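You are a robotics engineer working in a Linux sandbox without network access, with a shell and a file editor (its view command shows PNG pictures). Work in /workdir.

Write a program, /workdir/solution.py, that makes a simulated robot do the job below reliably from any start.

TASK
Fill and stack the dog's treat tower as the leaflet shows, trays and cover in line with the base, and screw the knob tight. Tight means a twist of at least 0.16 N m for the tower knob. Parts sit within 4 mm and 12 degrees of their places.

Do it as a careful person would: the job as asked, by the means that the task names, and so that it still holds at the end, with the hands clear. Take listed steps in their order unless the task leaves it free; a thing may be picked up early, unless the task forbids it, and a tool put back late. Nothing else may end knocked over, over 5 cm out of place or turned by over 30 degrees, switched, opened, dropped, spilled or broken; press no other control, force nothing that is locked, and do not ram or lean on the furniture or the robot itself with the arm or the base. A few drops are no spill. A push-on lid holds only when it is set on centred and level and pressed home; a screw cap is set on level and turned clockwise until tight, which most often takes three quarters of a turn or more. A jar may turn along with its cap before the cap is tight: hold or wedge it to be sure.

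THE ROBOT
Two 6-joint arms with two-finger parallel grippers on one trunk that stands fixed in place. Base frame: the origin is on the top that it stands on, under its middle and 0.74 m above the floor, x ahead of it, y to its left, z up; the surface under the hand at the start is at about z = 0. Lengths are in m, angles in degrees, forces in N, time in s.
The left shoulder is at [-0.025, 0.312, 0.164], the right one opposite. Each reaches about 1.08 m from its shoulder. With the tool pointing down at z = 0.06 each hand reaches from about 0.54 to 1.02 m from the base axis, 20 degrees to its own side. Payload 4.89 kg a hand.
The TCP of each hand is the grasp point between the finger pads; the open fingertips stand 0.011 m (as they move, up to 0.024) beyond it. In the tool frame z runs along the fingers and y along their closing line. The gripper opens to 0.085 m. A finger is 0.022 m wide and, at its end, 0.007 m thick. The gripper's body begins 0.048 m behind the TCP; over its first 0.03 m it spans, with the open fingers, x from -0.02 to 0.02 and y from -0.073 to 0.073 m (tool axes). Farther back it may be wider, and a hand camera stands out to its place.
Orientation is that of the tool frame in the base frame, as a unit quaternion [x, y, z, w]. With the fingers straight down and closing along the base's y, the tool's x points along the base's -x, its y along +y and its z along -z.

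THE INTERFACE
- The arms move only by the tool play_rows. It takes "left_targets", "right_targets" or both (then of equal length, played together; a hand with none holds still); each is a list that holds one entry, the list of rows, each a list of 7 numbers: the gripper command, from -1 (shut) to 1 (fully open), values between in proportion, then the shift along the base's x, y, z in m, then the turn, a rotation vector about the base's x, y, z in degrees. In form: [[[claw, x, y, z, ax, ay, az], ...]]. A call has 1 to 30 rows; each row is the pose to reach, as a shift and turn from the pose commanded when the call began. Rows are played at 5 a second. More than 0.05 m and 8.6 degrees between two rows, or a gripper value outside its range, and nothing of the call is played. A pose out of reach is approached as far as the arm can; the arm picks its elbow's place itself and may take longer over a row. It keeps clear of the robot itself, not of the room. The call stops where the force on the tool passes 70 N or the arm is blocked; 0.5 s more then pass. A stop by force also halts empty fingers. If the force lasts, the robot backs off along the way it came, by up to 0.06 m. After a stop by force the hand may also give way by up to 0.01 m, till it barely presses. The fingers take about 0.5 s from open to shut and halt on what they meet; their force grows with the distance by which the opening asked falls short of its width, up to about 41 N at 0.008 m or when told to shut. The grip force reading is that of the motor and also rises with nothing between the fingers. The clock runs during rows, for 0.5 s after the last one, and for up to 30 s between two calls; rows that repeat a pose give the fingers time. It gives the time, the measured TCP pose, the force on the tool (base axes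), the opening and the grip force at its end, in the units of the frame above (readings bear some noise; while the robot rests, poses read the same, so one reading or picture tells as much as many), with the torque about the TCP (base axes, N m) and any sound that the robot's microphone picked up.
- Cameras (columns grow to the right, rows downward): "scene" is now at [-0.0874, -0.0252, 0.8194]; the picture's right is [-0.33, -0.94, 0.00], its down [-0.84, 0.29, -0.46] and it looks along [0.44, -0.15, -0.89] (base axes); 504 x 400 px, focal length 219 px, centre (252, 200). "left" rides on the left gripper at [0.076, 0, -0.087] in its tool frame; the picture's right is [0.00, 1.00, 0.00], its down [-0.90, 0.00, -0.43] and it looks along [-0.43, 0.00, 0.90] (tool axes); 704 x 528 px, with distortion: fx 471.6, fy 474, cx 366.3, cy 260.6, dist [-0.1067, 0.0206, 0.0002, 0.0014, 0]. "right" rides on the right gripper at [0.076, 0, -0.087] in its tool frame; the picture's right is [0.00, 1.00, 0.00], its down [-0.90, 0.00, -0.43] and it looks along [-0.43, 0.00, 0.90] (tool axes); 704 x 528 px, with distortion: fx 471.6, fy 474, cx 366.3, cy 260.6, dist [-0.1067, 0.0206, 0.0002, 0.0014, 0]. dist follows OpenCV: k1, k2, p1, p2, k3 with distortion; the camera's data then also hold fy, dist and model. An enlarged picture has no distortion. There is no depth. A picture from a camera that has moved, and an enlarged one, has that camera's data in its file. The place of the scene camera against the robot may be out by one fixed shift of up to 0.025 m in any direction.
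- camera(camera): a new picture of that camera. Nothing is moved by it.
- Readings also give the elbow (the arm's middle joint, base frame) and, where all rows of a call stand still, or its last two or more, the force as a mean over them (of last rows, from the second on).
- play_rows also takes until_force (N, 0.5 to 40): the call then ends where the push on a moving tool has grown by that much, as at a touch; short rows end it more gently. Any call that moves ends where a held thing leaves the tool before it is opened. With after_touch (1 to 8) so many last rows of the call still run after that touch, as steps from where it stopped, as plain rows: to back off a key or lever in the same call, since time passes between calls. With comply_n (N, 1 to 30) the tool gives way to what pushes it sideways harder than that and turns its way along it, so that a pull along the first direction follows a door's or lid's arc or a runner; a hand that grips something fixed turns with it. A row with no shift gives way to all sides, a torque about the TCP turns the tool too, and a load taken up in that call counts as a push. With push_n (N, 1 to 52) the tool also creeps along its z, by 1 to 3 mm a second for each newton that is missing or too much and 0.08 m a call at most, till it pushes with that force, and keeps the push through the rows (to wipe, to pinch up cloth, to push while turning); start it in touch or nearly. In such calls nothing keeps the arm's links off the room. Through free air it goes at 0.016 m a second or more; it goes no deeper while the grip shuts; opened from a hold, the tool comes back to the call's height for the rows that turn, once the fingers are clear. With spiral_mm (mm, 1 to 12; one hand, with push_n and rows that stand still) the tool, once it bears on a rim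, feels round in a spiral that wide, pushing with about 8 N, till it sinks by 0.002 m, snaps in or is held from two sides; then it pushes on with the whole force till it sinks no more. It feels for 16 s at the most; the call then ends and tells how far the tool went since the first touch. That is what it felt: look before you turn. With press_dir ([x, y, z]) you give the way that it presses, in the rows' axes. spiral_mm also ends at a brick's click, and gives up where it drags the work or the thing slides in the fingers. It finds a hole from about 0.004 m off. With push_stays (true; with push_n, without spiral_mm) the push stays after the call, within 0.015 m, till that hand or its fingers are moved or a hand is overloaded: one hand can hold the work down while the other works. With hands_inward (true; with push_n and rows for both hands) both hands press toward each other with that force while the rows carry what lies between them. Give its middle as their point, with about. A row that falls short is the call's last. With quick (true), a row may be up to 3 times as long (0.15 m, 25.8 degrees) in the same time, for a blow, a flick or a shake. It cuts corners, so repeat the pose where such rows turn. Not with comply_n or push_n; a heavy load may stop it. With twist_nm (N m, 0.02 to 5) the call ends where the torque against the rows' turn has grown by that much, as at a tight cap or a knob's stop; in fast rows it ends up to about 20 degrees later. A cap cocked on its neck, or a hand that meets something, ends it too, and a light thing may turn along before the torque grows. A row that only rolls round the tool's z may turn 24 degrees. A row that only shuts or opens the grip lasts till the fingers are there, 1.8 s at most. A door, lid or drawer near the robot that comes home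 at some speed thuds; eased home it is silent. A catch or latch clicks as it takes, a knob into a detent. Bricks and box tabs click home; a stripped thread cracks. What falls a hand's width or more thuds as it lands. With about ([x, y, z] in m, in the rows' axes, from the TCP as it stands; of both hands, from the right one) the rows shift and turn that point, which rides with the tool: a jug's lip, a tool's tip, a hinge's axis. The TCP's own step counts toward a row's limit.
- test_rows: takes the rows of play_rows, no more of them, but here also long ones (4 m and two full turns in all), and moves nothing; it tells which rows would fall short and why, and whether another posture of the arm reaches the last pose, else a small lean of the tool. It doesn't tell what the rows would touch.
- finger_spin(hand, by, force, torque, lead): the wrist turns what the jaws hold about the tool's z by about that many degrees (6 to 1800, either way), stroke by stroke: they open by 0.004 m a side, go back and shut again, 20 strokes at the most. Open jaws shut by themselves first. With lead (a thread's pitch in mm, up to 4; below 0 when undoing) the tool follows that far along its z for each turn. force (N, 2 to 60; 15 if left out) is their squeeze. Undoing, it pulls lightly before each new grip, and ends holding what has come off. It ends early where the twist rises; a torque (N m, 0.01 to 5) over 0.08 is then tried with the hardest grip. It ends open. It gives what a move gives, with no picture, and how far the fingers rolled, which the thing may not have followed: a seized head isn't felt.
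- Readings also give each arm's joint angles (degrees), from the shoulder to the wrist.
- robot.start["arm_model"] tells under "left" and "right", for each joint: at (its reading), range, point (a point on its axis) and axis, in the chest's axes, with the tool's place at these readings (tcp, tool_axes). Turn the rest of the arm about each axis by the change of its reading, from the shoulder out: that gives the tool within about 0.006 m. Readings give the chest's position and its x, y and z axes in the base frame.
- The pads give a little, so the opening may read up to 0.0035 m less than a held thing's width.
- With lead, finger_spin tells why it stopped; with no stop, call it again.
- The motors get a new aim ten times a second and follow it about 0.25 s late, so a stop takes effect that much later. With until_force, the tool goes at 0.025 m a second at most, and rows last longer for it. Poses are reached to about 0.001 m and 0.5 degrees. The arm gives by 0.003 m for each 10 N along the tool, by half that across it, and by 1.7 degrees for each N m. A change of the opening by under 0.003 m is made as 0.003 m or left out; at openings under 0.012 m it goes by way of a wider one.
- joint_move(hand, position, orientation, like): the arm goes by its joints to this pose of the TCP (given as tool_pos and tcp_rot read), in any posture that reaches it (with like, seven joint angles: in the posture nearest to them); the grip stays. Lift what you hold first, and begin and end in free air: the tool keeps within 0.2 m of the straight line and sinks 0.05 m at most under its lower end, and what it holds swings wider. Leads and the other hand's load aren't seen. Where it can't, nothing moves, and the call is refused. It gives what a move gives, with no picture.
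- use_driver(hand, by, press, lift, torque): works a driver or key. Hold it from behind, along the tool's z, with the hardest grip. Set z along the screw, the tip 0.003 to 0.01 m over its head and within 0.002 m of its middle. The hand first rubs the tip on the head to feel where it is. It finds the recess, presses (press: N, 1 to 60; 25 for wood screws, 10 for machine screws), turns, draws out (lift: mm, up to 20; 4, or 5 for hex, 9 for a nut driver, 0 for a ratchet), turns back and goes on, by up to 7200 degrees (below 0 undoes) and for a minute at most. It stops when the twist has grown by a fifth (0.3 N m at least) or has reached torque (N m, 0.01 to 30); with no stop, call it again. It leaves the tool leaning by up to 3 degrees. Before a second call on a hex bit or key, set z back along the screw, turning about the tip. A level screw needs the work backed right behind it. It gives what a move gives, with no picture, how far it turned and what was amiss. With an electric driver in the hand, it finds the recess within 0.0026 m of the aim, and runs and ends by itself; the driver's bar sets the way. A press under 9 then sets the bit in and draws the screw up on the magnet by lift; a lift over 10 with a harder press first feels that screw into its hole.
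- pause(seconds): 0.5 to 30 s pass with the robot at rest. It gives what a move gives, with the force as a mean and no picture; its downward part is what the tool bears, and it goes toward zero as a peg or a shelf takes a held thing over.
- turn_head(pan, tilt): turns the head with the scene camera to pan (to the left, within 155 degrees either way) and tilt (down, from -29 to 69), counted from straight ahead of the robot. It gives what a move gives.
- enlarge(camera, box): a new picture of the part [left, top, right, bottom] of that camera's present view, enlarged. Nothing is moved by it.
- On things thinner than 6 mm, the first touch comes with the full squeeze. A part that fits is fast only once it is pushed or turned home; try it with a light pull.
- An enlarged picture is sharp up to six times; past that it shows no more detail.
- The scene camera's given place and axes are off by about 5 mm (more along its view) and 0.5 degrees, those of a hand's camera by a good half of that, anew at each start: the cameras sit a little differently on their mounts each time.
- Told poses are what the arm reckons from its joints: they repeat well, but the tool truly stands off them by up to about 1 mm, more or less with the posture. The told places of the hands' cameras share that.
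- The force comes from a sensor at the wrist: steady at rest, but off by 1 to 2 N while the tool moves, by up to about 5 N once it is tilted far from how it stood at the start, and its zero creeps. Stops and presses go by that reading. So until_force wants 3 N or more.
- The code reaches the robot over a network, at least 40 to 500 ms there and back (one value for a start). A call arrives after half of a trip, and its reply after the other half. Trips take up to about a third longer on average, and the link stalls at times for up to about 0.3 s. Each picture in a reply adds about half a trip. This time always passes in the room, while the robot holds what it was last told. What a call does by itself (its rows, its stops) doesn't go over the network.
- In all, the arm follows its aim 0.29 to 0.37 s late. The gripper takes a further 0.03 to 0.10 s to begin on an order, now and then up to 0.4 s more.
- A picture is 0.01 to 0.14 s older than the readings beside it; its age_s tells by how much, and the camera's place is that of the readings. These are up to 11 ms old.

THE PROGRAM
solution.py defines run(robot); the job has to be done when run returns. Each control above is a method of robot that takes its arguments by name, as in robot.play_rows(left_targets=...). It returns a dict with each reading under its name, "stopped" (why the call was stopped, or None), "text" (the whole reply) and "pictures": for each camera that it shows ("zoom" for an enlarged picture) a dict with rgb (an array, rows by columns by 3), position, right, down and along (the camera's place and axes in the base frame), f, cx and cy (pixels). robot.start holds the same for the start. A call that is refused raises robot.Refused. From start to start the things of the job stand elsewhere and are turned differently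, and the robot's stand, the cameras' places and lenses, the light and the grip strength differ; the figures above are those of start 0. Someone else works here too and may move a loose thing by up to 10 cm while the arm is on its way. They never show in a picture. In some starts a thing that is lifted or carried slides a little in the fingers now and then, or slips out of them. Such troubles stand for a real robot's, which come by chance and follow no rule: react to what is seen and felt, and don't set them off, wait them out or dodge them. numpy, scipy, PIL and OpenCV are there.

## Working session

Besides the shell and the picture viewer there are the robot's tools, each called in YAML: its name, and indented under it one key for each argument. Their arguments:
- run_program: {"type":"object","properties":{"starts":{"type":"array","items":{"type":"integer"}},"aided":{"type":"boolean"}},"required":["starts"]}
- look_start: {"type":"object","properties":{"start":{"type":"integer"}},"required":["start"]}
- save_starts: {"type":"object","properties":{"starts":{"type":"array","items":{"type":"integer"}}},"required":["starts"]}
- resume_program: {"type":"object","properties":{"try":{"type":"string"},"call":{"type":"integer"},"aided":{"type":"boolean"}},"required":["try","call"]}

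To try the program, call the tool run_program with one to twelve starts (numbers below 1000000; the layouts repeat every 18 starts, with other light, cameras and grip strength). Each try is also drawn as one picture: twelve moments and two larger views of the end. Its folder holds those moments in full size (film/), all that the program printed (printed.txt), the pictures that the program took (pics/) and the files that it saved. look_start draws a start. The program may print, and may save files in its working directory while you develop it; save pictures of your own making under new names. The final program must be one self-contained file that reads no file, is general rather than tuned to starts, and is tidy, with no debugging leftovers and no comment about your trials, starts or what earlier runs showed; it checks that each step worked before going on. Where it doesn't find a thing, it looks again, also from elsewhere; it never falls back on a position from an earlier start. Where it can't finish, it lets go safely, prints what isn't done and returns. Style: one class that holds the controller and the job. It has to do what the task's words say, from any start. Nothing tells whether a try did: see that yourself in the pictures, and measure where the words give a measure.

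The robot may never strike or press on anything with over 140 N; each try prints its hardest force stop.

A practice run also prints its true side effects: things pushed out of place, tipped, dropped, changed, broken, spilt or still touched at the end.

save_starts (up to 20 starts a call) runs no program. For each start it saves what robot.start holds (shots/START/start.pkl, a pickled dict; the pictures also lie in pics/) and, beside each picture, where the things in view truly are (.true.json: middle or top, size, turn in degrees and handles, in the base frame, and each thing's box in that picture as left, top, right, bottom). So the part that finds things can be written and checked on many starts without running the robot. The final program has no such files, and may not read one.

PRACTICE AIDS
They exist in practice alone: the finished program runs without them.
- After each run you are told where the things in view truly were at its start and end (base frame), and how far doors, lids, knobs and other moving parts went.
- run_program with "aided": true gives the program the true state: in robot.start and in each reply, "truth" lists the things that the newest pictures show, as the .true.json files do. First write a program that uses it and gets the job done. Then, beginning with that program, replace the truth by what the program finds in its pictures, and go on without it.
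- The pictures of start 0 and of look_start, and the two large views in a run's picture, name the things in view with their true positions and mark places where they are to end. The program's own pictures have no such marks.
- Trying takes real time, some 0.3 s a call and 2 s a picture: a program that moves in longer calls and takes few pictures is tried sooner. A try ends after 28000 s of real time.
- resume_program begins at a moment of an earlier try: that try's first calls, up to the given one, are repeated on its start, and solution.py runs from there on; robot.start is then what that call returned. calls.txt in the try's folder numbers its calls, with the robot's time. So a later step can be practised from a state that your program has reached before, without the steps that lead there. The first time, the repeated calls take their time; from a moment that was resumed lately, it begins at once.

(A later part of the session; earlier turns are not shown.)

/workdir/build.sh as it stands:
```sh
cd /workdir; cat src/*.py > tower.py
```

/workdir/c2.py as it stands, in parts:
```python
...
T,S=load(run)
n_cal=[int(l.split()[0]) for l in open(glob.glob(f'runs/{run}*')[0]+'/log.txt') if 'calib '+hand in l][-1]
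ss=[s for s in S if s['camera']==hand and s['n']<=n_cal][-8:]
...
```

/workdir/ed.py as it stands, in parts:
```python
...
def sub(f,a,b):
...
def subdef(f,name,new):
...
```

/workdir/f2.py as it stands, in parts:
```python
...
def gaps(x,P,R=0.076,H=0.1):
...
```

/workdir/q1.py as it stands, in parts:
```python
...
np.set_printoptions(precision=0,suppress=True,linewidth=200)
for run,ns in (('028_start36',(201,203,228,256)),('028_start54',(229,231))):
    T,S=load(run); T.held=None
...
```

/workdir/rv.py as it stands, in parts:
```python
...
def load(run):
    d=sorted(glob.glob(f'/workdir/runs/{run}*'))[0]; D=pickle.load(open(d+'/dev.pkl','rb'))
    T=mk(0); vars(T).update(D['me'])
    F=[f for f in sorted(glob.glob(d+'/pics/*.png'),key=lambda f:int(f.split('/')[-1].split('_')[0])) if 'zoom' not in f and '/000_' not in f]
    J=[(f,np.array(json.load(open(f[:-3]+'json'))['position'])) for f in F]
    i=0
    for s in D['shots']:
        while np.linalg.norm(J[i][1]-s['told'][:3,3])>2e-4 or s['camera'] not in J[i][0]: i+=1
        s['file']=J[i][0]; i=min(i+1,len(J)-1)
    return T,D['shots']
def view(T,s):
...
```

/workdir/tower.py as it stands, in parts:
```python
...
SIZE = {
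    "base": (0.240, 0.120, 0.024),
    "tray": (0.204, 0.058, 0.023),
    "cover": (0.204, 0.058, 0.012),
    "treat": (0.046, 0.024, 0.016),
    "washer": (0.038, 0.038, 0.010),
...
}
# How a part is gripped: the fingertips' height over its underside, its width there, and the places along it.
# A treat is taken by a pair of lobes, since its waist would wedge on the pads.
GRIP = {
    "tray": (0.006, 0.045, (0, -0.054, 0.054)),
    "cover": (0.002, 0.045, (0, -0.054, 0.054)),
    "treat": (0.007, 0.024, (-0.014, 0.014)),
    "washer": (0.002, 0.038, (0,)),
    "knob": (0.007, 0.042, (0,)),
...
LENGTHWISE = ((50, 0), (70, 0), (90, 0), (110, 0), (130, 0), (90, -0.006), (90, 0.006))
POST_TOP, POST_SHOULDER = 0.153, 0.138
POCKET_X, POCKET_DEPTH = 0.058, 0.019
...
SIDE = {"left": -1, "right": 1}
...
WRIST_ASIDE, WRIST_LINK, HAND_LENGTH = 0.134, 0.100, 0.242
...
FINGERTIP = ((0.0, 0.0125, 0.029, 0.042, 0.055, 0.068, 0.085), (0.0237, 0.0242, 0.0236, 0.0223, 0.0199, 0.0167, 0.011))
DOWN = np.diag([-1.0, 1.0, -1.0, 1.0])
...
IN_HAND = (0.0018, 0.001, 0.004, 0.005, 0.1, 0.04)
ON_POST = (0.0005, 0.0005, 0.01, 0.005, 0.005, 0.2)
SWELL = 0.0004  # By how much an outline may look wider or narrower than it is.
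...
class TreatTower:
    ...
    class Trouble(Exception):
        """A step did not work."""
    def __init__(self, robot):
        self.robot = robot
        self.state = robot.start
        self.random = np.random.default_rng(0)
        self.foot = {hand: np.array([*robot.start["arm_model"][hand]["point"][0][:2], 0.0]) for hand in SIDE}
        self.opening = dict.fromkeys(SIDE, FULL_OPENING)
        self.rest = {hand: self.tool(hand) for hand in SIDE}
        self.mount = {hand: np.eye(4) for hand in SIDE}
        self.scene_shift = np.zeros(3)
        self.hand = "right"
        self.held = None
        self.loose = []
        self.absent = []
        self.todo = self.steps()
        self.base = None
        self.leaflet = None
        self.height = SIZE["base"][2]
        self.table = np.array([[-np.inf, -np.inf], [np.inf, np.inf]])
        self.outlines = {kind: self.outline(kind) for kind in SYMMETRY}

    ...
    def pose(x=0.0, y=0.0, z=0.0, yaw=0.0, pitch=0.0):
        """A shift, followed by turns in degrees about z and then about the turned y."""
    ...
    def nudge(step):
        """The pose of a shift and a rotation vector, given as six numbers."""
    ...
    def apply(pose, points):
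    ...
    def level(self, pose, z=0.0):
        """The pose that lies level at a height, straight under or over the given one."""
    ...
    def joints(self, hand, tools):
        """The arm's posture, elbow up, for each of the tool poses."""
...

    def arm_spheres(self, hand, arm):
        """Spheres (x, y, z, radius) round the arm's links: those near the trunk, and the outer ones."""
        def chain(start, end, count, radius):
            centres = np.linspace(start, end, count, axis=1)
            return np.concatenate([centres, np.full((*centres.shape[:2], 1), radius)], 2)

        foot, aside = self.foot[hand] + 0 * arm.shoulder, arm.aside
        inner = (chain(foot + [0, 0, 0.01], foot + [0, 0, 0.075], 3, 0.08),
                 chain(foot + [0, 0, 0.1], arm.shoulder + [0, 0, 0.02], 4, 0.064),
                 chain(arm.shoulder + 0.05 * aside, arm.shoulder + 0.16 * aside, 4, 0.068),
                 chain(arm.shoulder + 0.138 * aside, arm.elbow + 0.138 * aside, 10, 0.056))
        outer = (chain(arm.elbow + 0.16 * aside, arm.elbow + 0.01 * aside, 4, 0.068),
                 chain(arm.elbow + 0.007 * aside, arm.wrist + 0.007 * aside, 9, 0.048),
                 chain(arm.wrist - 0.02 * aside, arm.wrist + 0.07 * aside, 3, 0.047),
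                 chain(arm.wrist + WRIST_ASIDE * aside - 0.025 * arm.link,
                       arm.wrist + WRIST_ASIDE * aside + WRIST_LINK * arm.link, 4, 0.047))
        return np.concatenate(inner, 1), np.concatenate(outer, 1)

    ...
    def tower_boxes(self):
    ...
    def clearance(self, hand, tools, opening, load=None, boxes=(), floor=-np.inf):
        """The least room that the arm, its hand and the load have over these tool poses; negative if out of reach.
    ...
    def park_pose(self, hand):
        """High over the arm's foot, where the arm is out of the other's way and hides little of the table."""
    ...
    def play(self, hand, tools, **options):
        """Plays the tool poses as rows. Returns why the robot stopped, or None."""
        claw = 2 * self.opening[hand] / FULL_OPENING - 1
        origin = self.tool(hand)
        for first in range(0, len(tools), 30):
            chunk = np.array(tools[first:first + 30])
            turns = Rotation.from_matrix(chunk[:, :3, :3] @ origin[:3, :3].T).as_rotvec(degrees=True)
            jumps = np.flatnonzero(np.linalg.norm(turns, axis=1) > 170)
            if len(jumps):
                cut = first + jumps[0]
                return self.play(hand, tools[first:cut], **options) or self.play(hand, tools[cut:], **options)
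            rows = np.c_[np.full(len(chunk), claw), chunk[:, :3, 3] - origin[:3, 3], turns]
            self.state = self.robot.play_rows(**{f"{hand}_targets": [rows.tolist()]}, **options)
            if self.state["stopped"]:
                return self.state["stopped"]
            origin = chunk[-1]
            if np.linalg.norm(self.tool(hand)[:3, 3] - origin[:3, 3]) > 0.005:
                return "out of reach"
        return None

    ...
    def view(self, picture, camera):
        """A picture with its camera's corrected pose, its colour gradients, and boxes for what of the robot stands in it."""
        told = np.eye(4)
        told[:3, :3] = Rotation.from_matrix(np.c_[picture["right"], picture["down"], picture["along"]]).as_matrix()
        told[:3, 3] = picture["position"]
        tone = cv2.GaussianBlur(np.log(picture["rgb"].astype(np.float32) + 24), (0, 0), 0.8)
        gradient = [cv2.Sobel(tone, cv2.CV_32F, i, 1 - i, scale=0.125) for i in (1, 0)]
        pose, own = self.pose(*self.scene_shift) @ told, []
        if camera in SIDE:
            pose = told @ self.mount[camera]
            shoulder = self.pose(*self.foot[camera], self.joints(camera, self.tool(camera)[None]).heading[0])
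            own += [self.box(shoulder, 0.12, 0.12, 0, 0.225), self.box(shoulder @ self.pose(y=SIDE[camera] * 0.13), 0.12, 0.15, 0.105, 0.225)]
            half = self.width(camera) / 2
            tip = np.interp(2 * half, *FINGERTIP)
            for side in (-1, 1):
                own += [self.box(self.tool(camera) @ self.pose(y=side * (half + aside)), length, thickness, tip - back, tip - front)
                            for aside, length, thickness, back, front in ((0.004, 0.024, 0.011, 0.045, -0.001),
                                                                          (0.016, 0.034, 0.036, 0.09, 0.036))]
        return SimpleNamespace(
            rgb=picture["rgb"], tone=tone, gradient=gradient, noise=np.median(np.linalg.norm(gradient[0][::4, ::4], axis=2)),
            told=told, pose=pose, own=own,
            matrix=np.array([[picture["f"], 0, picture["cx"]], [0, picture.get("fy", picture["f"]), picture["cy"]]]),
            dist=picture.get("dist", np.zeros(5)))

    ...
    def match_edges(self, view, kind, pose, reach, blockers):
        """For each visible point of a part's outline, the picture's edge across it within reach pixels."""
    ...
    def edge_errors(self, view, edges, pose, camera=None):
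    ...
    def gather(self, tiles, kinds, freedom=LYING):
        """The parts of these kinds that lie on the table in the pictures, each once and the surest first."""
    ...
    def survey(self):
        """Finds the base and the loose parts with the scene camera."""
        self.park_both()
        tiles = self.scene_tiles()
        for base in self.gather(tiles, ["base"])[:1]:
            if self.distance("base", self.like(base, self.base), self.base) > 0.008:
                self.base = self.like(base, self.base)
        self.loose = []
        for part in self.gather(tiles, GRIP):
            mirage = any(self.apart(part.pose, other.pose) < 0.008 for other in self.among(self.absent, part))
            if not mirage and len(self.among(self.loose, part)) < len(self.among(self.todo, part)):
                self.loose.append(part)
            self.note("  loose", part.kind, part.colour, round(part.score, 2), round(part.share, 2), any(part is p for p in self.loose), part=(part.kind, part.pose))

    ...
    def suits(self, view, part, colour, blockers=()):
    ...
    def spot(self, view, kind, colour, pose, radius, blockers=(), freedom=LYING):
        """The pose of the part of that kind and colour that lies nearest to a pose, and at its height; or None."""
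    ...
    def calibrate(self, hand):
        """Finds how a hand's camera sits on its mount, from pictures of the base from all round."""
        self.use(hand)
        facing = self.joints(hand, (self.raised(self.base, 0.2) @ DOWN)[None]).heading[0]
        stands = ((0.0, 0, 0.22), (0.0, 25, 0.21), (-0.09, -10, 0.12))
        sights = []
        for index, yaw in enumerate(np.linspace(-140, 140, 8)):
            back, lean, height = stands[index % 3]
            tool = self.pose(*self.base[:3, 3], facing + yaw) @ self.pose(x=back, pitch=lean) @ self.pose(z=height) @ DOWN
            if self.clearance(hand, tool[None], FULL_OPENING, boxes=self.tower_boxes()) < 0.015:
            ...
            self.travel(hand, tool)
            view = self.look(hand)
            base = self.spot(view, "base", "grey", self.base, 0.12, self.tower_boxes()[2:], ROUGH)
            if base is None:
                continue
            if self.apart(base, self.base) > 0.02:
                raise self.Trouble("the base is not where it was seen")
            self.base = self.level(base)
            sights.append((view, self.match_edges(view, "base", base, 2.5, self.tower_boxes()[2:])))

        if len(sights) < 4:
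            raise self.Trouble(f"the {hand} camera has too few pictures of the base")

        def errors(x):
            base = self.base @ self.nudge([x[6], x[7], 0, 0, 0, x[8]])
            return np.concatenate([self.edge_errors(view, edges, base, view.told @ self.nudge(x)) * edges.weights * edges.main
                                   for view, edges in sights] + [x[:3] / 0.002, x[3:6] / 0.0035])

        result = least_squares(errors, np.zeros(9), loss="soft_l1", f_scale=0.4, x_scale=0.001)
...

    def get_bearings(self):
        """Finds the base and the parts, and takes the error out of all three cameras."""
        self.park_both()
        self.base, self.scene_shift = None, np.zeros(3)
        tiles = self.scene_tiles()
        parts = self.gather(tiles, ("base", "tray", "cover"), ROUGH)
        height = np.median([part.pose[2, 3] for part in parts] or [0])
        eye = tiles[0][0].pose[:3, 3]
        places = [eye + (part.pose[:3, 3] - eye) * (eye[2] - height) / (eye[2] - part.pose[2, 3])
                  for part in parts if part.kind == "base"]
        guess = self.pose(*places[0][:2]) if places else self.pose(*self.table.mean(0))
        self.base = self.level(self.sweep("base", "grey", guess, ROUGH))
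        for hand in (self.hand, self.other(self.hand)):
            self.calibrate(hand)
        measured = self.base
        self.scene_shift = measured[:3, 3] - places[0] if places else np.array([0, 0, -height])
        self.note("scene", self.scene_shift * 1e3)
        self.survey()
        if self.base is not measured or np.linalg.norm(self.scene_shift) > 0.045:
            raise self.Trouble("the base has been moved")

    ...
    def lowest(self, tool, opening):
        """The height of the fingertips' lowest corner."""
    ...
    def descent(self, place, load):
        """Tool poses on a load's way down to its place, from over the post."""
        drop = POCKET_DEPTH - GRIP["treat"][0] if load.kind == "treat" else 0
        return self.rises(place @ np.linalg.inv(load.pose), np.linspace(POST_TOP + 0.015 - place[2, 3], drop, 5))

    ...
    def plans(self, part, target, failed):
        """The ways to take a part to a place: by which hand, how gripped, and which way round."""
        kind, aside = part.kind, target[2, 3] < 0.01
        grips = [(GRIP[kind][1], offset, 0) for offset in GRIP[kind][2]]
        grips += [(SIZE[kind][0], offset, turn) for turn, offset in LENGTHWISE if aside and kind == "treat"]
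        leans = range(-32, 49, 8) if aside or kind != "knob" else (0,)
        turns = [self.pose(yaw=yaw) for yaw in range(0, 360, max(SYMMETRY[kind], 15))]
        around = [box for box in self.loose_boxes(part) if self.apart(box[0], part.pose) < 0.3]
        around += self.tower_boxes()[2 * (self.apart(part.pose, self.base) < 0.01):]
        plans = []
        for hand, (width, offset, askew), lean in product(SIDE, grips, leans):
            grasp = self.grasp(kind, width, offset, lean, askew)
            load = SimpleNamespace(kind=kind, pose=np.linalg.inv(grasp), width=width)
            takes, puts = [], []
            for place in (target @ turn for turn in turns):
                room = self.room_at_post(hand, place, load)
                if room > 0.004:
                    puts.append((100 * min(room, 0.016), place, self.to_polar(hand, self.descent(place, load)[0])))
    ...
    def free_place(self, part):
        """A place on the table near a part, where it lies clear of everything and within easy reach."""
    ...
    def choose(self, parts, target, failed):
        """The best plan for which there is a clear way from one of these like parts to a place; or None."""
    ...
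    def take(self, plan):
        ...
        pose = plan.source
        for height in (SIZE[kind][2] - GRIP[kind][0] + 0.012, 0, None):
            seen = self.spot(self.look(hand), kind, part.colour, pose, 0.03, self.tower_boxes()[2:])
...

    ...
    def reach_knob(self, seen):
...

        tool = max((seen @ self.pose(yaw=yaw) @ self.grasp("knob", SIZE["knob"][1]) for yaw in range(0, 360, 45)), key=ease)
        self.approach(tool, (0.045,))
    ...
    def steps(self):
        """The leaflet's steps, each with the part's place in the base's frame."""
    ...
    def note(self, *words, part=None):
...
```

```bash
cd /workdir && cat > c3.py <<'E'
from rv import *
import sys
np.set_printoptions(precision=2,suppress=True,linewidth=200)
for run,hand in [('028_start48','left'),('028_start56','right'),('028_start56','left'),('028_start55','left'),('028_start61','right'),('023_start13','right'),('028_start36','right')]:
    T,S=load(run)
    n_cal=[int(l.split()[0]) for l in open(glob.glob(f'runs/{run}*')[0]+'/log.txt') if 'calib '+hand in l][-1]
    ss=[s for s in S if s['camera']==hand and s['n']<=n_cal][-8:]
    sights=[]
    for s in ss:
        if 'fingers' not in s: continue
        v=view(T,s); T.height=0.024
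        b=T.spot(v,'base','grey',s['base'],0.12,T.tower_boxes()[2:],ROUGH) if s['base'] is not None else None
        if b is None: continue
        sights.append((v,T.match_edges(v,'base',b,2.5,T.tower_boxes()[2:]),s)); B=T.level(b)
    tr=[t for s in ss for t in s['truth'] if 'base' in t['name']][-1]
    def errs(x,extra):
        base=B@T.nudge([x[6],x[7],x[11]*('z' in extra),0,0,x[8]]); out=[]
        for v,e,s in sights:
            cam=v.told@T.nudge(x)
            if 't' in extra:
                a=T.joints(hand,s['tool'][None]); c=T.pose(*(a.wrist[0]+WRIST_ASIDE*a.aside[0] if 'w' in extra else s['tool'][:3,3]))
                cam=c@T.nudge([0,0,0,*(x[9]*a.aside[0]+x[10]*a.link[0])])@np.linalg.inv(c)@cam
            out.append(T.edge_errors(v,e,base,cam)*e.weights*e.main)
        return out
    print(run,hand)
    for extra in ('','t','tw','twz'):
        r=least_squares(lambda x:np.concatenate(errs(x,extra)+[x[:3]/0.002,x[3:6]/0.0035,x[9:]/0.003]),np.zeros(12),loss='soft_l1',f_scale=0.4,x_scale=0.001)
        base=B@T.nudge([r.x[6],r.x[7],0,0,0,r.x[8]])
        print('%5s'%extra,r.x[:3]*1e3,np.degrees(r.x[3:6]),np.degrees(r.x[9:11]),'%.1f'%(r.x[11]*1e3),'%.2f'%np.percentile(np.abs(r.fun),80),np.array([np.percentile(np.abs(e),80) for e in errs(r.x,extra)]),(base[:2,3]-tr['centre'][:2])*1e3)
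E
python3 c3.py
```

```text
028_start48 left
      [ 2.3  -2.77 -0.31] [-0.26 -0.56  0.46] [0. 0.] 0.0 1.26 [1.53 2.44 0.65 1.02 0.46 0.49] [-2.68 -1.19]
    t [ 1.8  -0.67  0.67] [ 0.17 -0.39 -0.12] [0.21 0.76] 0.0 0.52 [0.57 0.5  0.46 0.63 0.33 0.48] [-0.63  0.62]
   tw [ 0.63 -1.46  0.78] [ 0.04 -0.13 -0.39] [0.16 0.41] 0.0 0.46 [0.55 0.34 0.33 0.62 0.31 0.45] [0.1  0.72]
  twz [ 0.61 -1.31  0.06] [ 0.02 -0.13 -0.4 ] [0.11 0.42] 0.6 0.42 [0.52 0.34 0.28 0.71 0.3  0.42] [-0.21  0.95]
028_start56 right
      [ 6.6  -1.76  1.96] [-0.36 -0.57  0.65] [0. 0.] 0.0 1.07 [0.92 1.68 1.16 0.8  0.91 1.18 0.53 1.15] [2.01 0.63]
    t [ 5.71 -2.02  2.23] [-0.4  -0.34  0.18] [0.35 0.51] 0.0 0.57 [0.55 0.67 0.57 0.45 0.64 0.62 0.39 0.67] [0.08 1.4 ]
   tw [ 5.33 -1.76  1.95] [-0.38 -0.26  0.11] [0.24 0.28] 0.0 0.52 [0.61 0.63 0.35 0.47 0.69 0.41 0.45 0.57] [-0.68  1.34]
  twz [ 5.32 -1.83  2.29] [-0.37 -0.26  0.1 ] [0.21 0.28] -0.3 0.52 [0.62 0.63 0.36 0.5  0.67 0.41 0.43 0.52] [-0.53  1.48]
028_start56 left
      [1.2  0.51 0.45] [-0.33 -0.14  0.19] [0. 0.] 0.0 0.53 [0.51 0.58 0.69 0.3  0.67 0.56 0.53 0.48] [ 0.88 -0.05]
    t [1.01 0.2  0.48] [-0.39 -0.09  0.13] [-0.12  0.06] 0.0 0.48 [0.45 0.42 0.73 0.29 0.65 0.49 0.46 0.39] [0.78 0.37]
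   tw [0.85 0.16 0.35] [-0.42 -0.06  0.08] [-0.12  0.05] 0.0 0.47 [0.41 0.31 0.69 0.29 0.77 0.43 0.41 0.43] [0.58 0.84]
  twz [0.86 0.01 1.38] [-0.38 -0.06  0.07] [-0.02  0.06] -0.8 0.45 [0.46 0.31 0.6  0.3  0.64 0.39 0.34 0.37] [1.17 0.39]
028_start55 left
      [0.87 2.03 1.44] [-0.13 -0.27  0.05] [0. 0.] 0.0 0.62 [0.39 0.35 0.36 0.42 1.23 0.73 0.62 0.85] [-0.06 -1.25]
    t [0.71 1.61 1.47] [-0.22 -0.22 -0.14] [-0.15  0.22] 0.0 0.58 [0.32 0.4  0.33 0.61 0.96 0.79 0.57 0.63] [ 0.25 -0.38]
   tw [0.46 1.64 1.34] [-0.23 -0.17 -0.2 ] [-0.14  0.13] 0.0 0.54 [0.29 0.44 0.37 0.65 0.83 0.65 0.51 0.46] [0.09 0.15]
  twz [0.55 1.39 2.52] [-0.21 -0.18 -0.23] [-0.03  0.14] -0.9 0.50 [0.34 0.46 0.4  0.65 0.7  0.52 0.39 0.54] [ 0.72 -0.37]
028_start61 right
      [0.63 0.19 5.12] [-0.14  0.08 -0.03] [0. 0.] 0.0 0.63 [0.53 0.63 0.95 0.56 0.71 0.5  0.48 0.8 ] [1.4  1.31]
    t [ 0.45 -0.02  5.34] [-0.19  0.13 -0.09] [0.3  0.01] 0.0 0.53 [0.43 0.65 0.72 0.44 0.7  0.34 0.48 0.45] [0.77 0.62]
   tw [0.54 0.14 5.01] [-0.2   0.11 -0.06] [ 0.24 -0.01] 0.0 0.52 [0.45 0.66 0.64 0.44 0.78 0.35 0.49 0.4 ] [ 0.28 -0.05]
  twz [0.52 0.06 5.35] [-0.2   0.11 -0.06] [ 0.22 -0.  ] -0.3 0.52 [0.48 0.65 0.64 0.44 0.69 0.38 0.47 0.45] [0.42 0.12]
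023_start13 right
      [ 0.47  0.92 -0.3 ] [ 0.3  -0.15 -0.03] [0. 0.] 0.0 0.77 [0.52 1.09 0.72 0.46 0.87 0.8  0.47 0.79] [-0.69  3.2 ]
    t [ 0.65  0.62 -0.24] [ 0.23 -0.22  0.34] [ 0.12 -0.43] 0.0 0.46 [0.44 0.53 0.44 0.37 0.53 0.51 0.41 0.44] [-0.05  1.79]
   tw [ 1.09  0.67 -0.31] [ 0.23 -0.32  0.43] [ 0.07 -0.24] 0.0 0.46 [0.47 0.52 0.56 0.34 0.49 0.5  0.38 0.26] [0.07 1.42]
  twz [ 1.11  0.8  -0.83] [ 0.22 -0.32  0.44] [ 0.11 -0.24] 0.4 0.44 [0.47 0.52 0.5  0.31 0.44 0.5  0.33 0.32] [-0.16  1.22]
028_start36 right
      [1.   2.03 3.42] [ 0.   -0.36  0.23] [0. 0.] 0.0 0.37 [0.37 0.44 0.3  0.31 0.27 0.25 0.61 0.4 ] [0.37 0.47]
    t [0.82 1.92 3.47] [-0.02 -0.31  0.17] [0.05 0.05] 0.0 0.35 [0.31 0.3  0.35 0.3  0.27 0.37 0.59 0.32] [0.15 0.53]
   tw [0.74 1.88 3.45] [-0.03 -0.3   0.15] [0.04 0.03] 0.0 0.34 [0.3  0.28 0.35 0.3  0.27 0.38 0.6  0.32] [0.03 0.47]
  twz [0.73 1.76 3.95] [-0.02 -0.29  0.14] [0.   0.03] -0.5 0.34 [0.26 0.28 0.33 0.3  0.27 0.38 0.52 0.31] [0.22 0.65]
```

```bash
cd /workdir && cat > k3.py <<'E'
from rv import *
import sys
np.set_printoptions(precision=1,suppress=True,linewidth=200)
for d in sorted(glob.glob('runs/028*'))+sorted(glob.glob('runs/027_start[234]*')):
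    run=d[5:]; T,S=load(run+'/'[:0]) ; T.held=None
    L=open(d+'/log.txt').read().splitlines()
    ns=[int(l.split()[0]) for l in L if 'placed knob' in l or 'TROUBLE the red knob is not in' in l or 'not on the post' in l]
    step=T.steps()[-1]
    for s in S:
        if s['n'] in ns and s['camera']!='scene':
            v=view(T,s); place=s['base']@step.place
            tr=[t for t in s['truth'] if 'knob' in t['name']][0]
            out=[]
            for fr in (ON_POST,(0.002,0.002,0.004,0.005,0.005,0.2)):
                fits=[T.fit(v,'knob',place@T.pose(z=z,yaw=yaw),0.003,fr) for z,yaw in product((0,0.004,0.008,0.012),(0,15,30))]
                b=max(filter(None,fits),key=lambda f:f.score)
                out+=['%.2f'%b.score,(b.pose[:3,3]+[0,0,.014]-tr['centre'])*1e3,T.suits(v,b,'red')]
            print(run[-7:],s['n'],*out,'truez',tr['centre'][2])
E
python3 k3.py
```

```text
start24 400 0.71 [ 0.5  0.8 -1.2] True 0.72 [ 0.1  0.6 -0.3] True truez 0.161
start24 406 0.74 [ 0.4  2.  -3.2] True 0.78 [-0.2  1.3 -1.4] True truez 0.157
start24 412 0.72 [ 0.1  2.  -2.4] True 0.76 [-0.4  0.7  0.2] True truez 0.153
start24 429 0.58 [ 1.6  3.  -3.7] True 0.78 [ 0.6  1.2 -1.6] True truez 0.153
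start48 433 0.65 [-2.7 -2.5 -4.2] True 0.81 [-1.2 -1.1 -0.6] True truez 0.162
start48 439 0.54 [-1.7 -1.7 -1.8] True 0.73 [-2.4 -0.3  0.6] True truez 0.157
start48 445 0.63 [-1.8 -1.6 -1.2] True 0.83 [-2.8 -0.3  0.8] True truez 0.153
start48 461 0.53 [-1.6 -2.  -2.6] True 0.79 [-1.9 -0.1  0.8] True truez 0.153
start54 403 0.65 [-0.6 -0.1 -0.2] True 0.74 [-0.1  0.9  1.6] True truez 0.161
start54 409 0.74 [-0.5 -0.7 -3.6] True 0.76 [-1.7  0.9  0.3] True truez 0.157
start54 415 0.56 [-0.4 -0.2  1. ] True 0.83 [-0.4  1.   2. ] True truez 0.153
start54 432 0.75 [-1.  -0.4 -2.2] True 0.79 [-1.1  0.6 -0.4] True truez 0.153
start55 451 0.79 [ 0.3 -1.5 -1.1] True 0.79 [ 0.3 -1.3 -0.8] True truez 0.161
start55 457 0.72 [ 1.6 -1.  -2. ] True 0.77 [ 1.1 -0.4 -0.6] True truez 0.157
start55 463 0.82 [ 0.7 -1.8 -1. ] True 0.82 [ 1.  -1.4  0.1] True truez 0.153
start55 479 0.74 [ 1.1 -2.4 -2.3] True 0.77 [ 1.1 -0.8  1. ] True truez 0.153
start56 490 0.37 [ 3.  -0.  -3.2] True 0.79 [ 1.6  1.4 -1.3] True truez 0.162
start56 512 0.47 [ 2.5 -0.7  1.7] True 0.63 [ 1.3 -1.   2.4] True truez 0.162
start56 518 0.42 [ 2.1  1.1 -3.3] True 0.80 [ 0.1  1.  -0.6] True truez 0.158
start56 540 0.48 [ 2.3  0.4 -1.5] True 0.60 [ 1.1 -0.7  1. ] True truez 0.158
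start56 546 0.73 [ 2.1  0.1 -3.1] True 0.76 [ 1.1  1.1 -0.5] True truez 0.153
start56 565 0.30 [ 4.3  0.  -2.4] True 0.44 [ 3.8  0.9 -3.8] True truez 0.153
start56 586 0.29 [3.9 0.1 2.5] True 0.42 [ 1.9 -0.   1.7] True truez 0.153
start56 592 0.49 [ 1.1  1.4 -1.7] True 0.79 [-0.4  0.9  0.7] True truez 0.153
start56 600 0.68 [ 1.7  1.4 -2.4] True 0.75 [ 0.5  1.6 -0.4] True truez 0.153
start57 407 0.79 [ 1.   0.1 -0.3] True 0.78 [1.1 0.7 0.8] True truez 0.161
start57 413 0.77 [ 1.  -0.  -1.7] True 0.78 [0.2 1.  0.5] True truez 0.157
start57 419 0.86 [1.1 0.5 0.8] True 0.87 [1.  0.6 0.8] True truez 0.153
start57 435 0.78 [ 0.8  0.2 -1.4] True 0.79 [1.  1.3 0.6] True truez 0.153
start58 394 0.84 [-0.6  0.3 -0.2] True 0.87 [-1.2  0.4  1. ] True truez 0.161
start58 400 0.78 [-0.5  0.2 -1.2] True 0.80 [-1.1 -0.2  0.3] True truez 0.157
start58 406 0.78 [-0.7  1.2 -1.4] True 0.78 [-1.2  0.3  0.8] True truez 0.153
start58 422 0.80 [-0.5  1.  -1.6] True 0.81 [-0.8  0.7 -0.7] True truez 0.153
start59 409 0.83 [-0.3  0.4  0.1] True 0.85 [0.1 0.4 0.8] True truez 0.161
start59 415 0.77 [0.8 0.4 0.3] True 0.77 [1.1 0.4 0.9] True truez 0.157
start59 421 0.77 [ 0.4  0.4 -1.5] True 0.80 [0.  1.6 0.9] True truez 0.153
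start59 438 0.75 [ 0.6  0.5 -2.1] True 0.75 [-0.4  1.5  0.8] True truez 0.153
start60 412 0.68 [ 1.9  0.4 -2.5] True 0.71 [ 0.8 -0.  -0.5] True truez 0.161
start60 418 0.69 [ 2.4  0.7 -3. ] True 0.77 [ 1.3 -0.5 -0. ] True truez 0.157
start60 424 0.45 [ 2.6  1.6 -2.6] True 0.71 [ 1.   0.7 -0.6] True truez 0.153
start60 439 0.59 [ 2.6  1.6 -3.6] True 0.76 [ 1.3  0.8 -1. ] True truez 0.153
start61 379 0.81 [0.8 0.5 0.6] True 0.83 [1.2 0.4 1.3] True truez 0.161
start61 385 0.78 [ 0.6 -0.3 -1. ] True 0.79 [-0.1  0.3  0.8] True truez 0.157
start61 391 0.74 [ 0.7 -0.1 -1. ] True 0.75 [-0.1  0.4  0.9] True truez 0.153
start61 407 0.82 [ 0.6 -0.2 -0.5] True 0.83 [ 0.5 -0.1 -0.1] True truez 0.153
start62 445 0.82 [ 0.6 -0.5 -2. ] True 0.82 [ 0.7  0.2 -0.7] True truez 0.162
start62 451 0.76 [ 0.4 -0.6 -1.2] True 0.79 [-0.1 -1.2  0.3] True truez 0.157
start62 457 0.76 [ 1.  -0.5 -0.4] True 0.76 [ 0.8 -0.7  0.1] True truez 0.153
start62 471 0.79 [ 1.4 -0.6 -2. ] True 0.80 [ 0.9 -0.9 -0.9] True truez 0.153
start22 372 0.82 [ 0.8 -1.5 -0.7] True 0.80 [ 1.  -0.5  1.3] True truez 0.161
start22 378 0.79 [ 0.5 -1.4 -1.7] True 0.77 [ 0.2 -0.9 -0.6] True truez 0.157
start22 384 0.72 [ 1.6 -1.1 -1.8] True 0.75 [ 0.6 -0.3  0.8] True truez 0.153
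start22 400 0.77 [ 1.7 -1.2 -2.5] True 0.78 [ 1.3 -0.3 -0.4] True truez 0.153
start31 409 0.83 [-1.2  0.5  0.3] True 0.81 [-1.3  0.1 -0.7] True truez 0.161
start31 415 0.75 [-1.5  0.3 -0.9] True 0.75 [-1.7  0.5 -0.4] True truez 0.157
start31 421 0.77 [-0.3  0.4 -0.8] True 0.78 [-1.2  1.   1.2] True truez 0.153
start31 440 0.79 [-0.4  0.5 -0.2] True 0.78 [-0.8  1.2  1.4] True truez 0.153
start41 374 0.82 [-0.4 -0.4 -0.7] True 0.81 [-0.2 -0.5 -0.4] True truez 0.161
start41 380 0.72 [ 0.2 -0.4 -1.5] True 0.71 [ 0.3 -0.5 -1.7] True truez 0.157
start41 386 0.74 [ 0.4 -0.2 -1.2] True 0.73 [-0.  -0.  -0.3] True truez 0.153
start41 402 0.77 [ 0.1 -0.5 -1.4] True 0.75 [-0.7  0.3  0.7] True truez 0.153
start45 382 0.91 [ 0.1 -0.3  0.1] True 0.93 [ 0.6 -0.1  0.9] True truez 0.161
start45 388 0.72 [ 1.3 -1.6 -3.1] True 0.75 [ 0.5 -0.8 -1. ] True truez 0.157
start45 394 0.64 [ 1.4 -2.2 -3.4] True 0.73 [ 0.2 -1.6 -1.3] True truez 0.153
start45 410 0.62 [ 0.3 -2.7 -4.6] True 0.76 [ 0.3 -0.8 -1.1] True truez 0.153
```

```bash
cd /workdir && grep -E "twist \[" runs/02[3-8]*/log.txt | cut -c6-150; grep -hE "grip " runs/028*/log.txt | awk '{print $NF}' | sort -n | awk '{a[NR]=$1} END{print a[1],a[int(NR/2)],a[NR]}'
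```

```text
023_start1/log.txt:423 1027s c114 twist [15. 16. 20. 23. 23. 27. 29. 29. 24. 28. 53.]
023_start13/log.txt:496 1264s c151 twist [13.  6. 19. 24. 26. 27. 26. 29. 28. 46.]
023_start14/log.txt:420 933s c116 twist [18. 19. 21. 25. 24. 30. 29. 27. 28. 72.]
023_start15/log.txt:416 944s c112 twist [19. 19. 23. 24. 27. 28. 30. 28. 57.]
023_start16/log.txt:457 1223s c145 twist [17. 18. 21. 25. 27. 29. 28. 29. 32. 71.]
023_start17/log.txt:425 946s c117 twist [17. 17. 18. 19. 20. 27. 27. 24. 26. 36. 33. 28. 24.]
023_start2/log.txt:430 964s c102 twist [16. 19. 10. 23. 26. 27. 30. 28. 30. 49.]
023_start23/log.txt:422 972s c115 twist [12. 17. 21. 22. 22. 19. 18. 29. 28. 50.]
023_start23/log.txt:484 1118s c173 twist [24. 51.]
023_start23/log.txt:546 1264s c231 twist [27. 56.]
023_start27/log.txt:555 1223s c207 twist [12. 12. 18. 22. 22. 21. 23. 28. 24. 30. 30. 28. 26.]
023_start30/log.txt:427 1091s c116 twist [20. 18. 23. 26. 28. 26. 29. 31. 26. 62.]
027_start22/log.txt:397 927s c110 twist [17. 16. 10. 24. 25. 30. 28. 30. 32. 62.]
027_start31/log.txt:437 1130s c147 twist [17. 19. 18. 24. 25. 27. 25. 27. 27. 36. 32. 30. 21.]
027_start41/log.txt:399 962s c111 twist [17. 18. 21. 21. 25. 26. 25. 25. 23. 47.]
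027_start45/log.txt:407 973s c111 twist [15. 19. 20. 21. 26. 28. 32. 33. 32. 53.]
028_start24/log.txt:426 1058s c166 twist [17. 20. 22. 24. 24. 30. 23. 27. 29. 33. 50.]
028_start48/log.txt:458 1134s c210 twist [17. 21. 19. 20. 28. 21. 31. 29. 28. 59.]
028_start54/log.txt:429 1112s c168 twist [14. 18. 22. 25. 27. 30. 27. 30. 30. 34. 44.]
028_start55/log.txt:476 1258s c211 twist [16. 16. 18. 21. 22. 26. 29. 30. 30. 54.]
028_start56/log.txt:562 1290s c332 twist [19. 22. 24. 26. 29. 29. 30. 31. 33. 28. 23. 27. 25.]
028_start56/log.txt:597 1374s c370 twist [29. 39.]
028_start57/log.txt:432 1186s c169 twist [18. 20. 22. 26. 26. 30. 22. 25. 30. 40.]
028_start58/log.txt:419 1034s c148 twist [18. 21. 23. 26. 26. 28. 29. 26. 25. 39.]
028_start59/log.txt:435 1145s c172 twist [12. 14. 17. 21. 23. 25. 27. 28. 28. 28. 67.]
028_start60/log.txt:436 1098s c147 twist [18. 23. 21. 24. 30. 31. 28. 21. 50.]
028_start61/log.txt:404 1020s c128 twist [17. 18. 21. 24. 22. 27. 28. 24. 27. 44.]
028_start62/log.txt:468 1210s c176 twist [18. 22. 26. 28. 30. 27. 27. 51.]
21.20 31.70 44.20
```

```bash
cd /workdir && for f in runs/02[0-8]_start{?,??}/log.txt; do awk -v f=$f '/ plan /{p=$5" "$6} / grip /{g=$2} /TROUBLE/ && (/left the tool/ || /didn.t come up/ || /slipped/){n=split($0,a,"["); print f, p, "grip at",g,"->",$2, "["a[n]}' $f; done 2>/dev/null | cut -c6-140; ls -d runs/02[0-8]_start{?,??} | wc -l
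```

```text
020_start9/log.txt white washer grip at 706s -> 708s [145.6 322.6  46.6]
021_start6/log.txt red treat grip at 482s -> 489s [ 394.7 -244.7  145.9]
021_start6/log.txt red treat grip at 566s -> 574s [ 330.5 -108.   145.4]
023_start18/log.txt yellow tray grip at 279s -> 281s [140.6 104.4  71.2]
023_start27/log.txt green treat grip at 562s -> 564s [458.1 183.5  76.5]
027_start31/log.txt blue tray grip at 195s -> 197s [ 357.8 -398.3   70.9]
027_start36/log.txt purple tray grip at 1030s -> 1032s [ 187.3 -514.7   69.7]
028_start48/log.txt yellow tray grip at 319s -> 323s [253.6 366.8  87.5]
028_start48/log.txt red treat grip at 442s -> 448s [ 364.7 -199.8  112.6]
028_start55/log.txt green treat grip at 692s -> 699s [ 295.2 -177.   155.3]
028_start56/log.txt orange cover grip at 734s -> 735s [428.3 169.5  68.3]
028_start57/log.txt orange cover grip at 788s -> 790s [465.3  92.8  69.8]
028_start62/log.txt teal tray grip at 602s -> 604s [269.9 182.8  72.5]
48
```

```bash
cd /workdir && cat ed.py exp2.py | head -70; cat vt.py | head -40
```

```text
import re
def sub(f,a,b):
    s=open(f).read(); assert s.count(a)==1,(f,a,s.count(a)); open(f,'w').write(s.replace(a,b))
def subdef(f,name,new):
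    s=open(f).read(); m=re.search(r'    def %s\(self.*?(?=\n\n    def |\n\n    @static|\n\n\ndef |\n\n    # ---|\n*\Z)'%name,s,re.S); assert m,name
    open(f,'w').write(s[:m.start()]+new.strip('\n')+s[m.end():])
import sys; sys.path.insert(0,'/workdir')
import harness
from harness import *
def resumed(T):
    R=T.robot; step=T.todo[0]; T.height=step.place[2,3]+SIZE[step.kind][2]
    plan=T.choose(T.find(step),T.base@step.place,[]); T.take(plan); place=T.carry(plan); h=T.hand; held=T.held
    T.line_up(place,POST_TOP+0.008-place[2,3])
    def tool(dx,dy,z): return T.raised(place@T.pose(dx,dy),z-place[2,3])@np.linalg.inv(held.pose)
    def tru():
        T.look(h); return [(t['name'][-9:],t['centre'],t['tilt']) for t in R.truth if any(k in t['name'] for k in('base','blue'))]
    T.note('start',tru())
    for mode in ({},{'comply_n':2},):
      for dx,dy in ((0,0),(1.5,0),(-1.5,0),(0,1.5),(0,-1.5),(3,0),(-3,0),(0,3),(0,-3)):
        T.slide(h,tool(dx/1e3,dy/1e3,0.142))
        goal=tool(dx/1e3,dy/1e3,0.124); a=T.tool(h)
        try: st=T.play(h,T.line(a,goal,np.linspace(0,1,19)[1:]),until_force=5,**mode)
        except R.Refused as e: T.note('refused',e); break
        d=np.linalg.inv(place)@T.tool(h)@held.pose
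        T.note(mode,dx,dy,(st or '')[:18],'at',d[:2,3]*1e3,'z %.1f'%((d[2,3]+place[2,3])*1e3),Rotation.from_matrix(d[:3,:3]).as_rotvec(degrees=True),T.state[h+'_contact_force'],T.state[h+'_ft_torque'],tru())
        T.slide(h,T.raised(T.tool(h),0.142-d[2,3]-place[2,3]),0.004)
harness.Dev.resumed=resumed
import pickle,numpy as np,time,sys
from types import SimpleNamespace
from tower import *
def mk(s=0): return TreatTower(SimpleNamespace(start=pickle.load(open(f'/workdir/shots/{s}/start.pkl','rb'))))
def kind_of(n):
    for k in SIZE:
        if k in n: return k
def settool(T,h,tool,w=0.085):
    T.state=dict(T.state); T.state[h+'_tool_pos']=tool[:3,3]; T.state[h+'_tcp_rot']=Rotation.from_matrix(tool[:3,:3]).as_quat(); T.state[h+'_width']=w
def draw(T,v,parts,k=1):
    im=cv2.resize(v.rgb,None,fx=k,fy=k,interpolation=cv2.INTER_CUBIC)
    for p in parts:
        uv=T.project(v,T.apply(p.pose,p.edges.points)); e=np.abs(T.edge_errors(v,p.edges,p.pose))
        for (a,b),x,w in zip(uv,e,p.edges.weights): cv2.circle(im,(int(((a+.5)*k-.5)*16),int(((b+.5)*k-.5)*16)),10,(0,255,0) if x<1.2 and w>0.1 else (255,0,255),-1,cv2.LINE_AA,4)
    return im
```

```bash
cd /workdir && cat > e.py <<'E'
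from ed import *
H,A,M,S,F,D,J=['src/%s.py'%n for n in('0_head','1_arm','2_move','3_see','4_find','5_handle','6_job')]
s=open(H).read(); a=s.index('# How a part is gripped'); b=s.index('POST_TOP, POST_SHOULDER')
open(H,'w').write(s[:a]+'''# The ways to grip a part: the fingertips' height over its underside, its width there, the hand's shift along the pads,
# its turn and its greatest lean. A treat is taken by a pair of lobes, since its waist would wedge on the pads.
GRIPS = {
    "tray": [(0.006, 0.045, shift, 0, 48) for shift in (0, -0.054, 0.054)],
    "cover": [(0.002, 0.045, shift, 0, 48) for shift in (0, -0.054, 0.054)],
    "treat": [(0.007, 0.024, shift, 0, 48) for shift in (-0.014, 0.014)],
    "washer": [(0.002, 0.038, 0, 0, 48)],
    "knob": [(0.007, 0.042, 0, 0, 0)],
}
# Further ways that do for moving a part aside: a tray from pocket to pocket, a treat from end to end.
SPARE_GRIPS = {
    "tray": [(0.009, 0.062, 0, 90, 16)],
    "treat": [(0.007, 0.046, 0, turn, 48) for turn in (50, 70, 90, 110, 130)]
             + [(0.007, 0.046, shift, 90, 48) for shift in (-0.006, 0.006)],
    "knob": [(0.007, 0.042, 0, 0, 48)],
}
'''+s[b:])
sub(H,'ON_POST = (0.0005, 0.0005, 0.01, 0.005, 0.005, 0.2)','ON_POST = (0.002, 0.002, 0.004, 0.005, 0.005, 0.2)')
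sub(H,'''        self.rest = {hand: self.tool(hand) for hand in SIDE}
        self.mount = {hand: np.eye(4) for hand in SIDE}
''','''        self.mount = {hand: np.eye(4) for hand in SIDE}
        self.wrist_error = {hand: np.zeros(2) for hand in SIDE}
        self.rest = {hand: self.tool(hand) for hand in SIDE}
''')
sub(A,'''    def arm_spheres(''','''    def bent(self, hand, tools, angles):
        """Where tool poses go if the wrist's first two joints stand off by small angles."""
        arm = self.joints(hand, tools)
        wrist = arm.wrist + WRIST_ASIDE * arm.aside
        turn = Rotation.from_rotvec(angles[0] * arm.aside + angles[1] * arm.link)
        moves = np.tile(np.eye(4), (len(tools), 1, 1))
        moves[:, :3, :3], moves[:, :3, 3] = turn.as_matrix(), wrist - turn.apply(wrist)
        return moves @ tools

    def arm_spheres(''')
subdef(M,'tool','''
    def told(self, hand):
        """The tool's pose as the arm reckons it."""
        pose = np.eye(4)
        pose[:3, :3] = Rotation.from_quat(self.state[f"{hand}_tcp_rot"]).as_matrix()
        pose[:3, 3] = self.state[f"{hand}_tool_pos"]
        return pose

    def tool(self, hand):
        return self.bent(hand, self.told(hand)[None], self.wrist_error[hand])[0]
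''')
sub(M,'''        origin = self.tool(hand)
        for first in range(0, len(tools), 30):
            chunk = np.array(tools[first:first + 30])
''','''        origin = self.told(hand)
        for first in range(0, len(tools), 30):
            chunk = self.bent(hand, np.array(tools[first:first + 30]), -self.wrist_error[hand])
''')
sub(M,'np.linalg.norm(self.tool(hand)[:3, 3] - origin[:3, 3]) > 0.005','np.linalg.norm(self.told(hand)[:3, 3] - origin[:3, 3]) > 0.005')
sub(S,'''            pose = told @ self.mount[camera]
''','''            pose = self.tool(camera) @ np.linalg.inv(self.told(camera)) @ told @ self.mount[camera]
''')
sub(F,'gather(tiles, GRIP)','gather(tiles, GRIPS)')
sub(F,'''        """Finds how a hand's camera sits on its mount, from pictures of the base from all round."""''',
'''        """Finds how a hand's camera sits on its mount and how its wrist is off, from pictures of the base from all round."""''')
sub(F,'''            sights.append((view, self.match_edges(view, "base", base, 2.5, self.tower_boxes()[2:])))

''','''            sights.append((view, self.match_edges(view, "base", base, 2.5, self.tower_boxes()[2:]), self.told(hand)))
''')
s=open(F).read(); a=s.index('        def errors(x):'); b=s.index('    def get_bearings')
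open(F,'w').write(s[:a]+'''        def base_pose(x):
            return self.base @ self.nudge([x[8], x[9], 0, 0, 0, x[10]])

        def errors(x):
            rows = [x[:3] / 0.002, x[3:8] / 0.0035]
            for view, edges, tool in sights:
                camera = self.bent(hand, tool[None], x[6:8])[0] @ np.linalg.inv(tool) @ view.told @ self.nudge(x)
                rows.append(self.edge_errors(view, edges, base_pose(x), camera) * edges.weights * edges.main)
            return np.concatenate(rows)

        result = least_squares(errors, np.zeros(11), loss="soft_l1", f_scale=0.4, x_scale=0.001)
        self.note("calib", hand, len(sights), result.x[:3] * 1e3, np.degrees(result.x[3:8]), np.percentile(np.abs(result.fun), 80))
        if np.percentile(np.abs(result.fun), 80) > 1.5:
            raise self.Trouble(f"the {hand} camera's pictures of the base don't agree")
        self.mount[hand], self.wrist_error[hand], self.base = self.nudge(result.x), result.x[6:8], base_pose(result.x)

'''+s[b:])
subdef(D,'grasp','''
    def grasp(self, grip, lean=0.0):
        """The tool's pose in a part's frame: turned about the part's middle, shifted along the pads, and leaning."""
        height, width, shift, turn, _ = grip
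        corner = 0.011 * np.sin(np.radians(lean))
        tips = self.pose(yaw=turn) @ self.pose(x=shift - corner, z=max(height, 0.002 + abs(corner)), pitch=lean)
        return tips @ self.pose(z=np.interp(width, *FINGERTIP)) @ DOWN
''')
sub(D,'POCKET_DEPTH - GRIP["treat"][0] if','POCKET_DEPTH - GRIPS["treat"][0][0] if')
sub(D,'''        grips = [(GRIP[kind][1], offset, 0) for offset in GRIP[kind][2]]
        grips += [(SIZE[kind][0], offset, turn) for turn, offset in LENGTHWISE if aside and kind == "treat"]
        leans = range(-32, 49, 8) if aside or kind != "knob" else (0,)
''','''        grips = GRIPS[kind] + SPARE_GRIPS.get(kind, []) * aside
''')
sub(D,'kind, aside = part.kind, target[2, 3] < 0.01','kind, aside = part.kind, bool(target[2, 3] < 0.01)')
sub(D,'''        for hand, (width, offset, askew), lean in product(SIDE, grips, leans):
            grasp = self.grasp(kind, width, offset, lean, askew)
''','''        for hand, grip, lean in product(SIDE, grips, range(-32, 49, 8)):
            _, width, offset, askew, greatest_lean = grip
            if abs(lean) > greatest_lean:
                continue
            grasp = self.grasp(grip, lean)
''')
sub(D,'SIZE[kind][2] - GRIP[kind][0] + 0.012','SIZE[kind][2] - GRIPS[kind][0][0] + 0.012')
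sub(D,'self.grasp("knob", SIZE["knob"][1])','self.grasp(GRIPS["knob"][0])')
E
python3 e.py && ./build.sh && grep -n "GRIP\b\|GRIP\[" tower.py; python3 p4.py 2>&1 | tail -50
```

```text
foot
    plan x treat ('right', 0.0, -32.0, 0.016, 0.016, 130.0) [ 390. -335.    0.]
    2.9s
foot2
    plan x treat ('right', -0.006, -32.0, 0.02, 0.016, 90.0) [ 330. -515.    0.]
    1.6s
side
    NONE
    3.7s
plate
    plan x treat ('right', 0.006, 8.0, -0.002, 0.016, 90.0) [ 360. -125.    0.]
    4.6s
plate2
    plan x treat ('right', 0.0, 0.0, 0.001, 0.016, 50.0) [ 360. -125.    0.]
    4.6s
plate3
    plan x treat ('right', -0.006, -16.0, -0.002, 0.016, 90.0) [ 360. -125.    0.]
    4.9s
top
    plan x treat ('right', -0.014, -8.0, 0.006, 0.012, 0.0) [152.  -6.  28.]
    0.5s
perch
    plan x treat ('right', 0.014, 40.0, 0.008, 0.016, 0.0) [ 360. -125.    0.]
    4.8s
perch2
    plan x treat ('right', -0.014, -32.0, 0.007, 0.016, 0.0) [ 360. -125.    0.]
    4.7s
L0
    plan x tray ('right', 0.054, 48.0, 0.007, 0.016, 0.0) [209.   5.  70.]
    0.6s
tray2
    plan x tray ('left', 0.0, -16.0, -0.002, 0.016, 90.0) [ 360. -305.    0.]
    2.0s
wash
    plan x washer ('left', 0.0, -32.0, 0.014, 0.011, 0.0) [209.   5. 128.]
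    3.3s
knob
    plan x knob ('left', 0.0, 48.0, 0.006, 0.016, 0.0) [360. 415.   0.]
    1.4s
```

```bash
cd /workdir && cat > p5.py <<'E'
from rv import *
import sys
np.set_printoptions(precision=0,suppress=True,linewidth=200)
T,S=load('028_start36'); T.held=None; T.hand='right'
for h in SIDE: T.rest[h]=T.park_pose(h)
T.note=lambda *w,part=None: print('   ',*[tuple(round(float(y),3) if not isinstance(y,str) else y for y in x) if isinstance(x,tuple) else x for x in w])
p=[p for p in T.loose if p.colour=='purple'][0]
pl=T.choose([p],T.free_place(p),[]); T.clearance(pl.hand,(pl.source@pl.grasp)[None],pl.opening); print(T.gaps*1e3)
for pl in sorted(T.plans(p,T.free_place(p),[]),key=lambda p:-p.merit)[:8]: print(round(pl.merit,2),pl.info)
roll=lambda a:T.nudge([0,0,0,np.radians(a),0,0])
P=T.pose(0.463,-0.2,0.012,120)@roll(90)@T.pose(z=-0.008)
for hand in SIDE:
  for turn in (0,180):
    for lean in (-32,48):
      for sh in (-.006,0,.006):
        t=P@T.pose(yaw=turn)@T.grasp((0.007,0.046,sh,90,48),lean); c=T.clearance(hand,t[None],0.06)
        if T.lowest(t,0.046)>0: print(hand,turn,lean,sh,t[:3,2]*100,'low %.1f'%(T.lowest(t,0.046)*1e3),'%.1f'%(c*1e3),T.gaps[:8]*1e3 if c>-1 else '')
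E
python3 p5.py
```

```text
    plan purple tray ('right', 0.054, 48.0, 0.005, 0.016, 0.0) [ 365. -450.    0.]
[404.   5.  17.  inf  33.  50. 522. 513. 179. 179. 173. 148. 302.]
1.89 ('right', 0.054, 48, 0.00516526965565807, 0.016, 0)
1.69 ('right', 0.054, 48, 0.00516526965565807, 0.016, 0)
1.49 ('right', 0.054, 48, 0.006161666885384435, 0.016, 0)
1.29 ('right', 0.054, 48, 0.006161666885384435, 0.016, 0)
1.28 ('right', 0.054, 48, -0.0008605618802073924, 0.016, 0)
1.19 ('right', 0.054, 48, 0.006161666885384432, 0.016, 0)
1.05 ('right', 0.054, 48, -0.0008605618802073924, 0.016, 0)
0.99 ('right', 0.054, 48, 0.006161666885384432, 0.016, 0)
left 0 -32 -0.006 [-73. -42.  53.] low 2.5 -1000.0 
left 0 -32 0 [-73. -42.  53.] low 8.5 -1000.0 
left 0 -32 0.006 [-73. -42.  53.] low 14.5 -1000.0 
left 0 48 0.006 [-58. -33. -74.] low 2.5 -3.6 [353. 250. 130.  inf  21.  56. 129. 763.]
left 180 -32 -0.006 [-73. -42. -53.] low 2.8 -27.5 [354. 250. 138.  inf  15.  39.  86. 766.]
left 180 48 -0.006 [-58. -33.  74.] low 18.8 -1000.0 
left 180 48 0 [-58. -33.  74.] low 12.8 -1000.0 
left 180 48 0.006 [-58. -33.  74.] low 6.8 -1000.0 
right 0 -32 -0.006 [-73. -42.  53.] low 2.5 -1000.0 
right 0 -32 0 [-73. -42.  53.] low 8.5 -1000.0 
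right 0 -32 0.006 [-73. -42.  53.] low 14.5 -1000.0 
right 0 48 0.006 [-58. -33. -74.] low 2.5 -1000.0 
right 180 -32 -0.006 [-73. -42. -53.] low 2.8 -27.5 [467. 252.  84.  inf  15.  39.  86. 560.]
right 180 48 -0.006 [-58. -33.  74.] low 18.8 -232.5 [ 504.   80.   31.   inf -232.  -64.   24.  560.]
right 180 48 0 [-58. -33.  74.] low 12.8 -238.5 [ 504.   80.   31.   inf -238.  -70.   24.  560.]
right 180 48 0.006 [-58. -33.  74.] low 6.8 -244.5 [ 503.   80.   31.   inf -244.  -76.   24.  560.]
```

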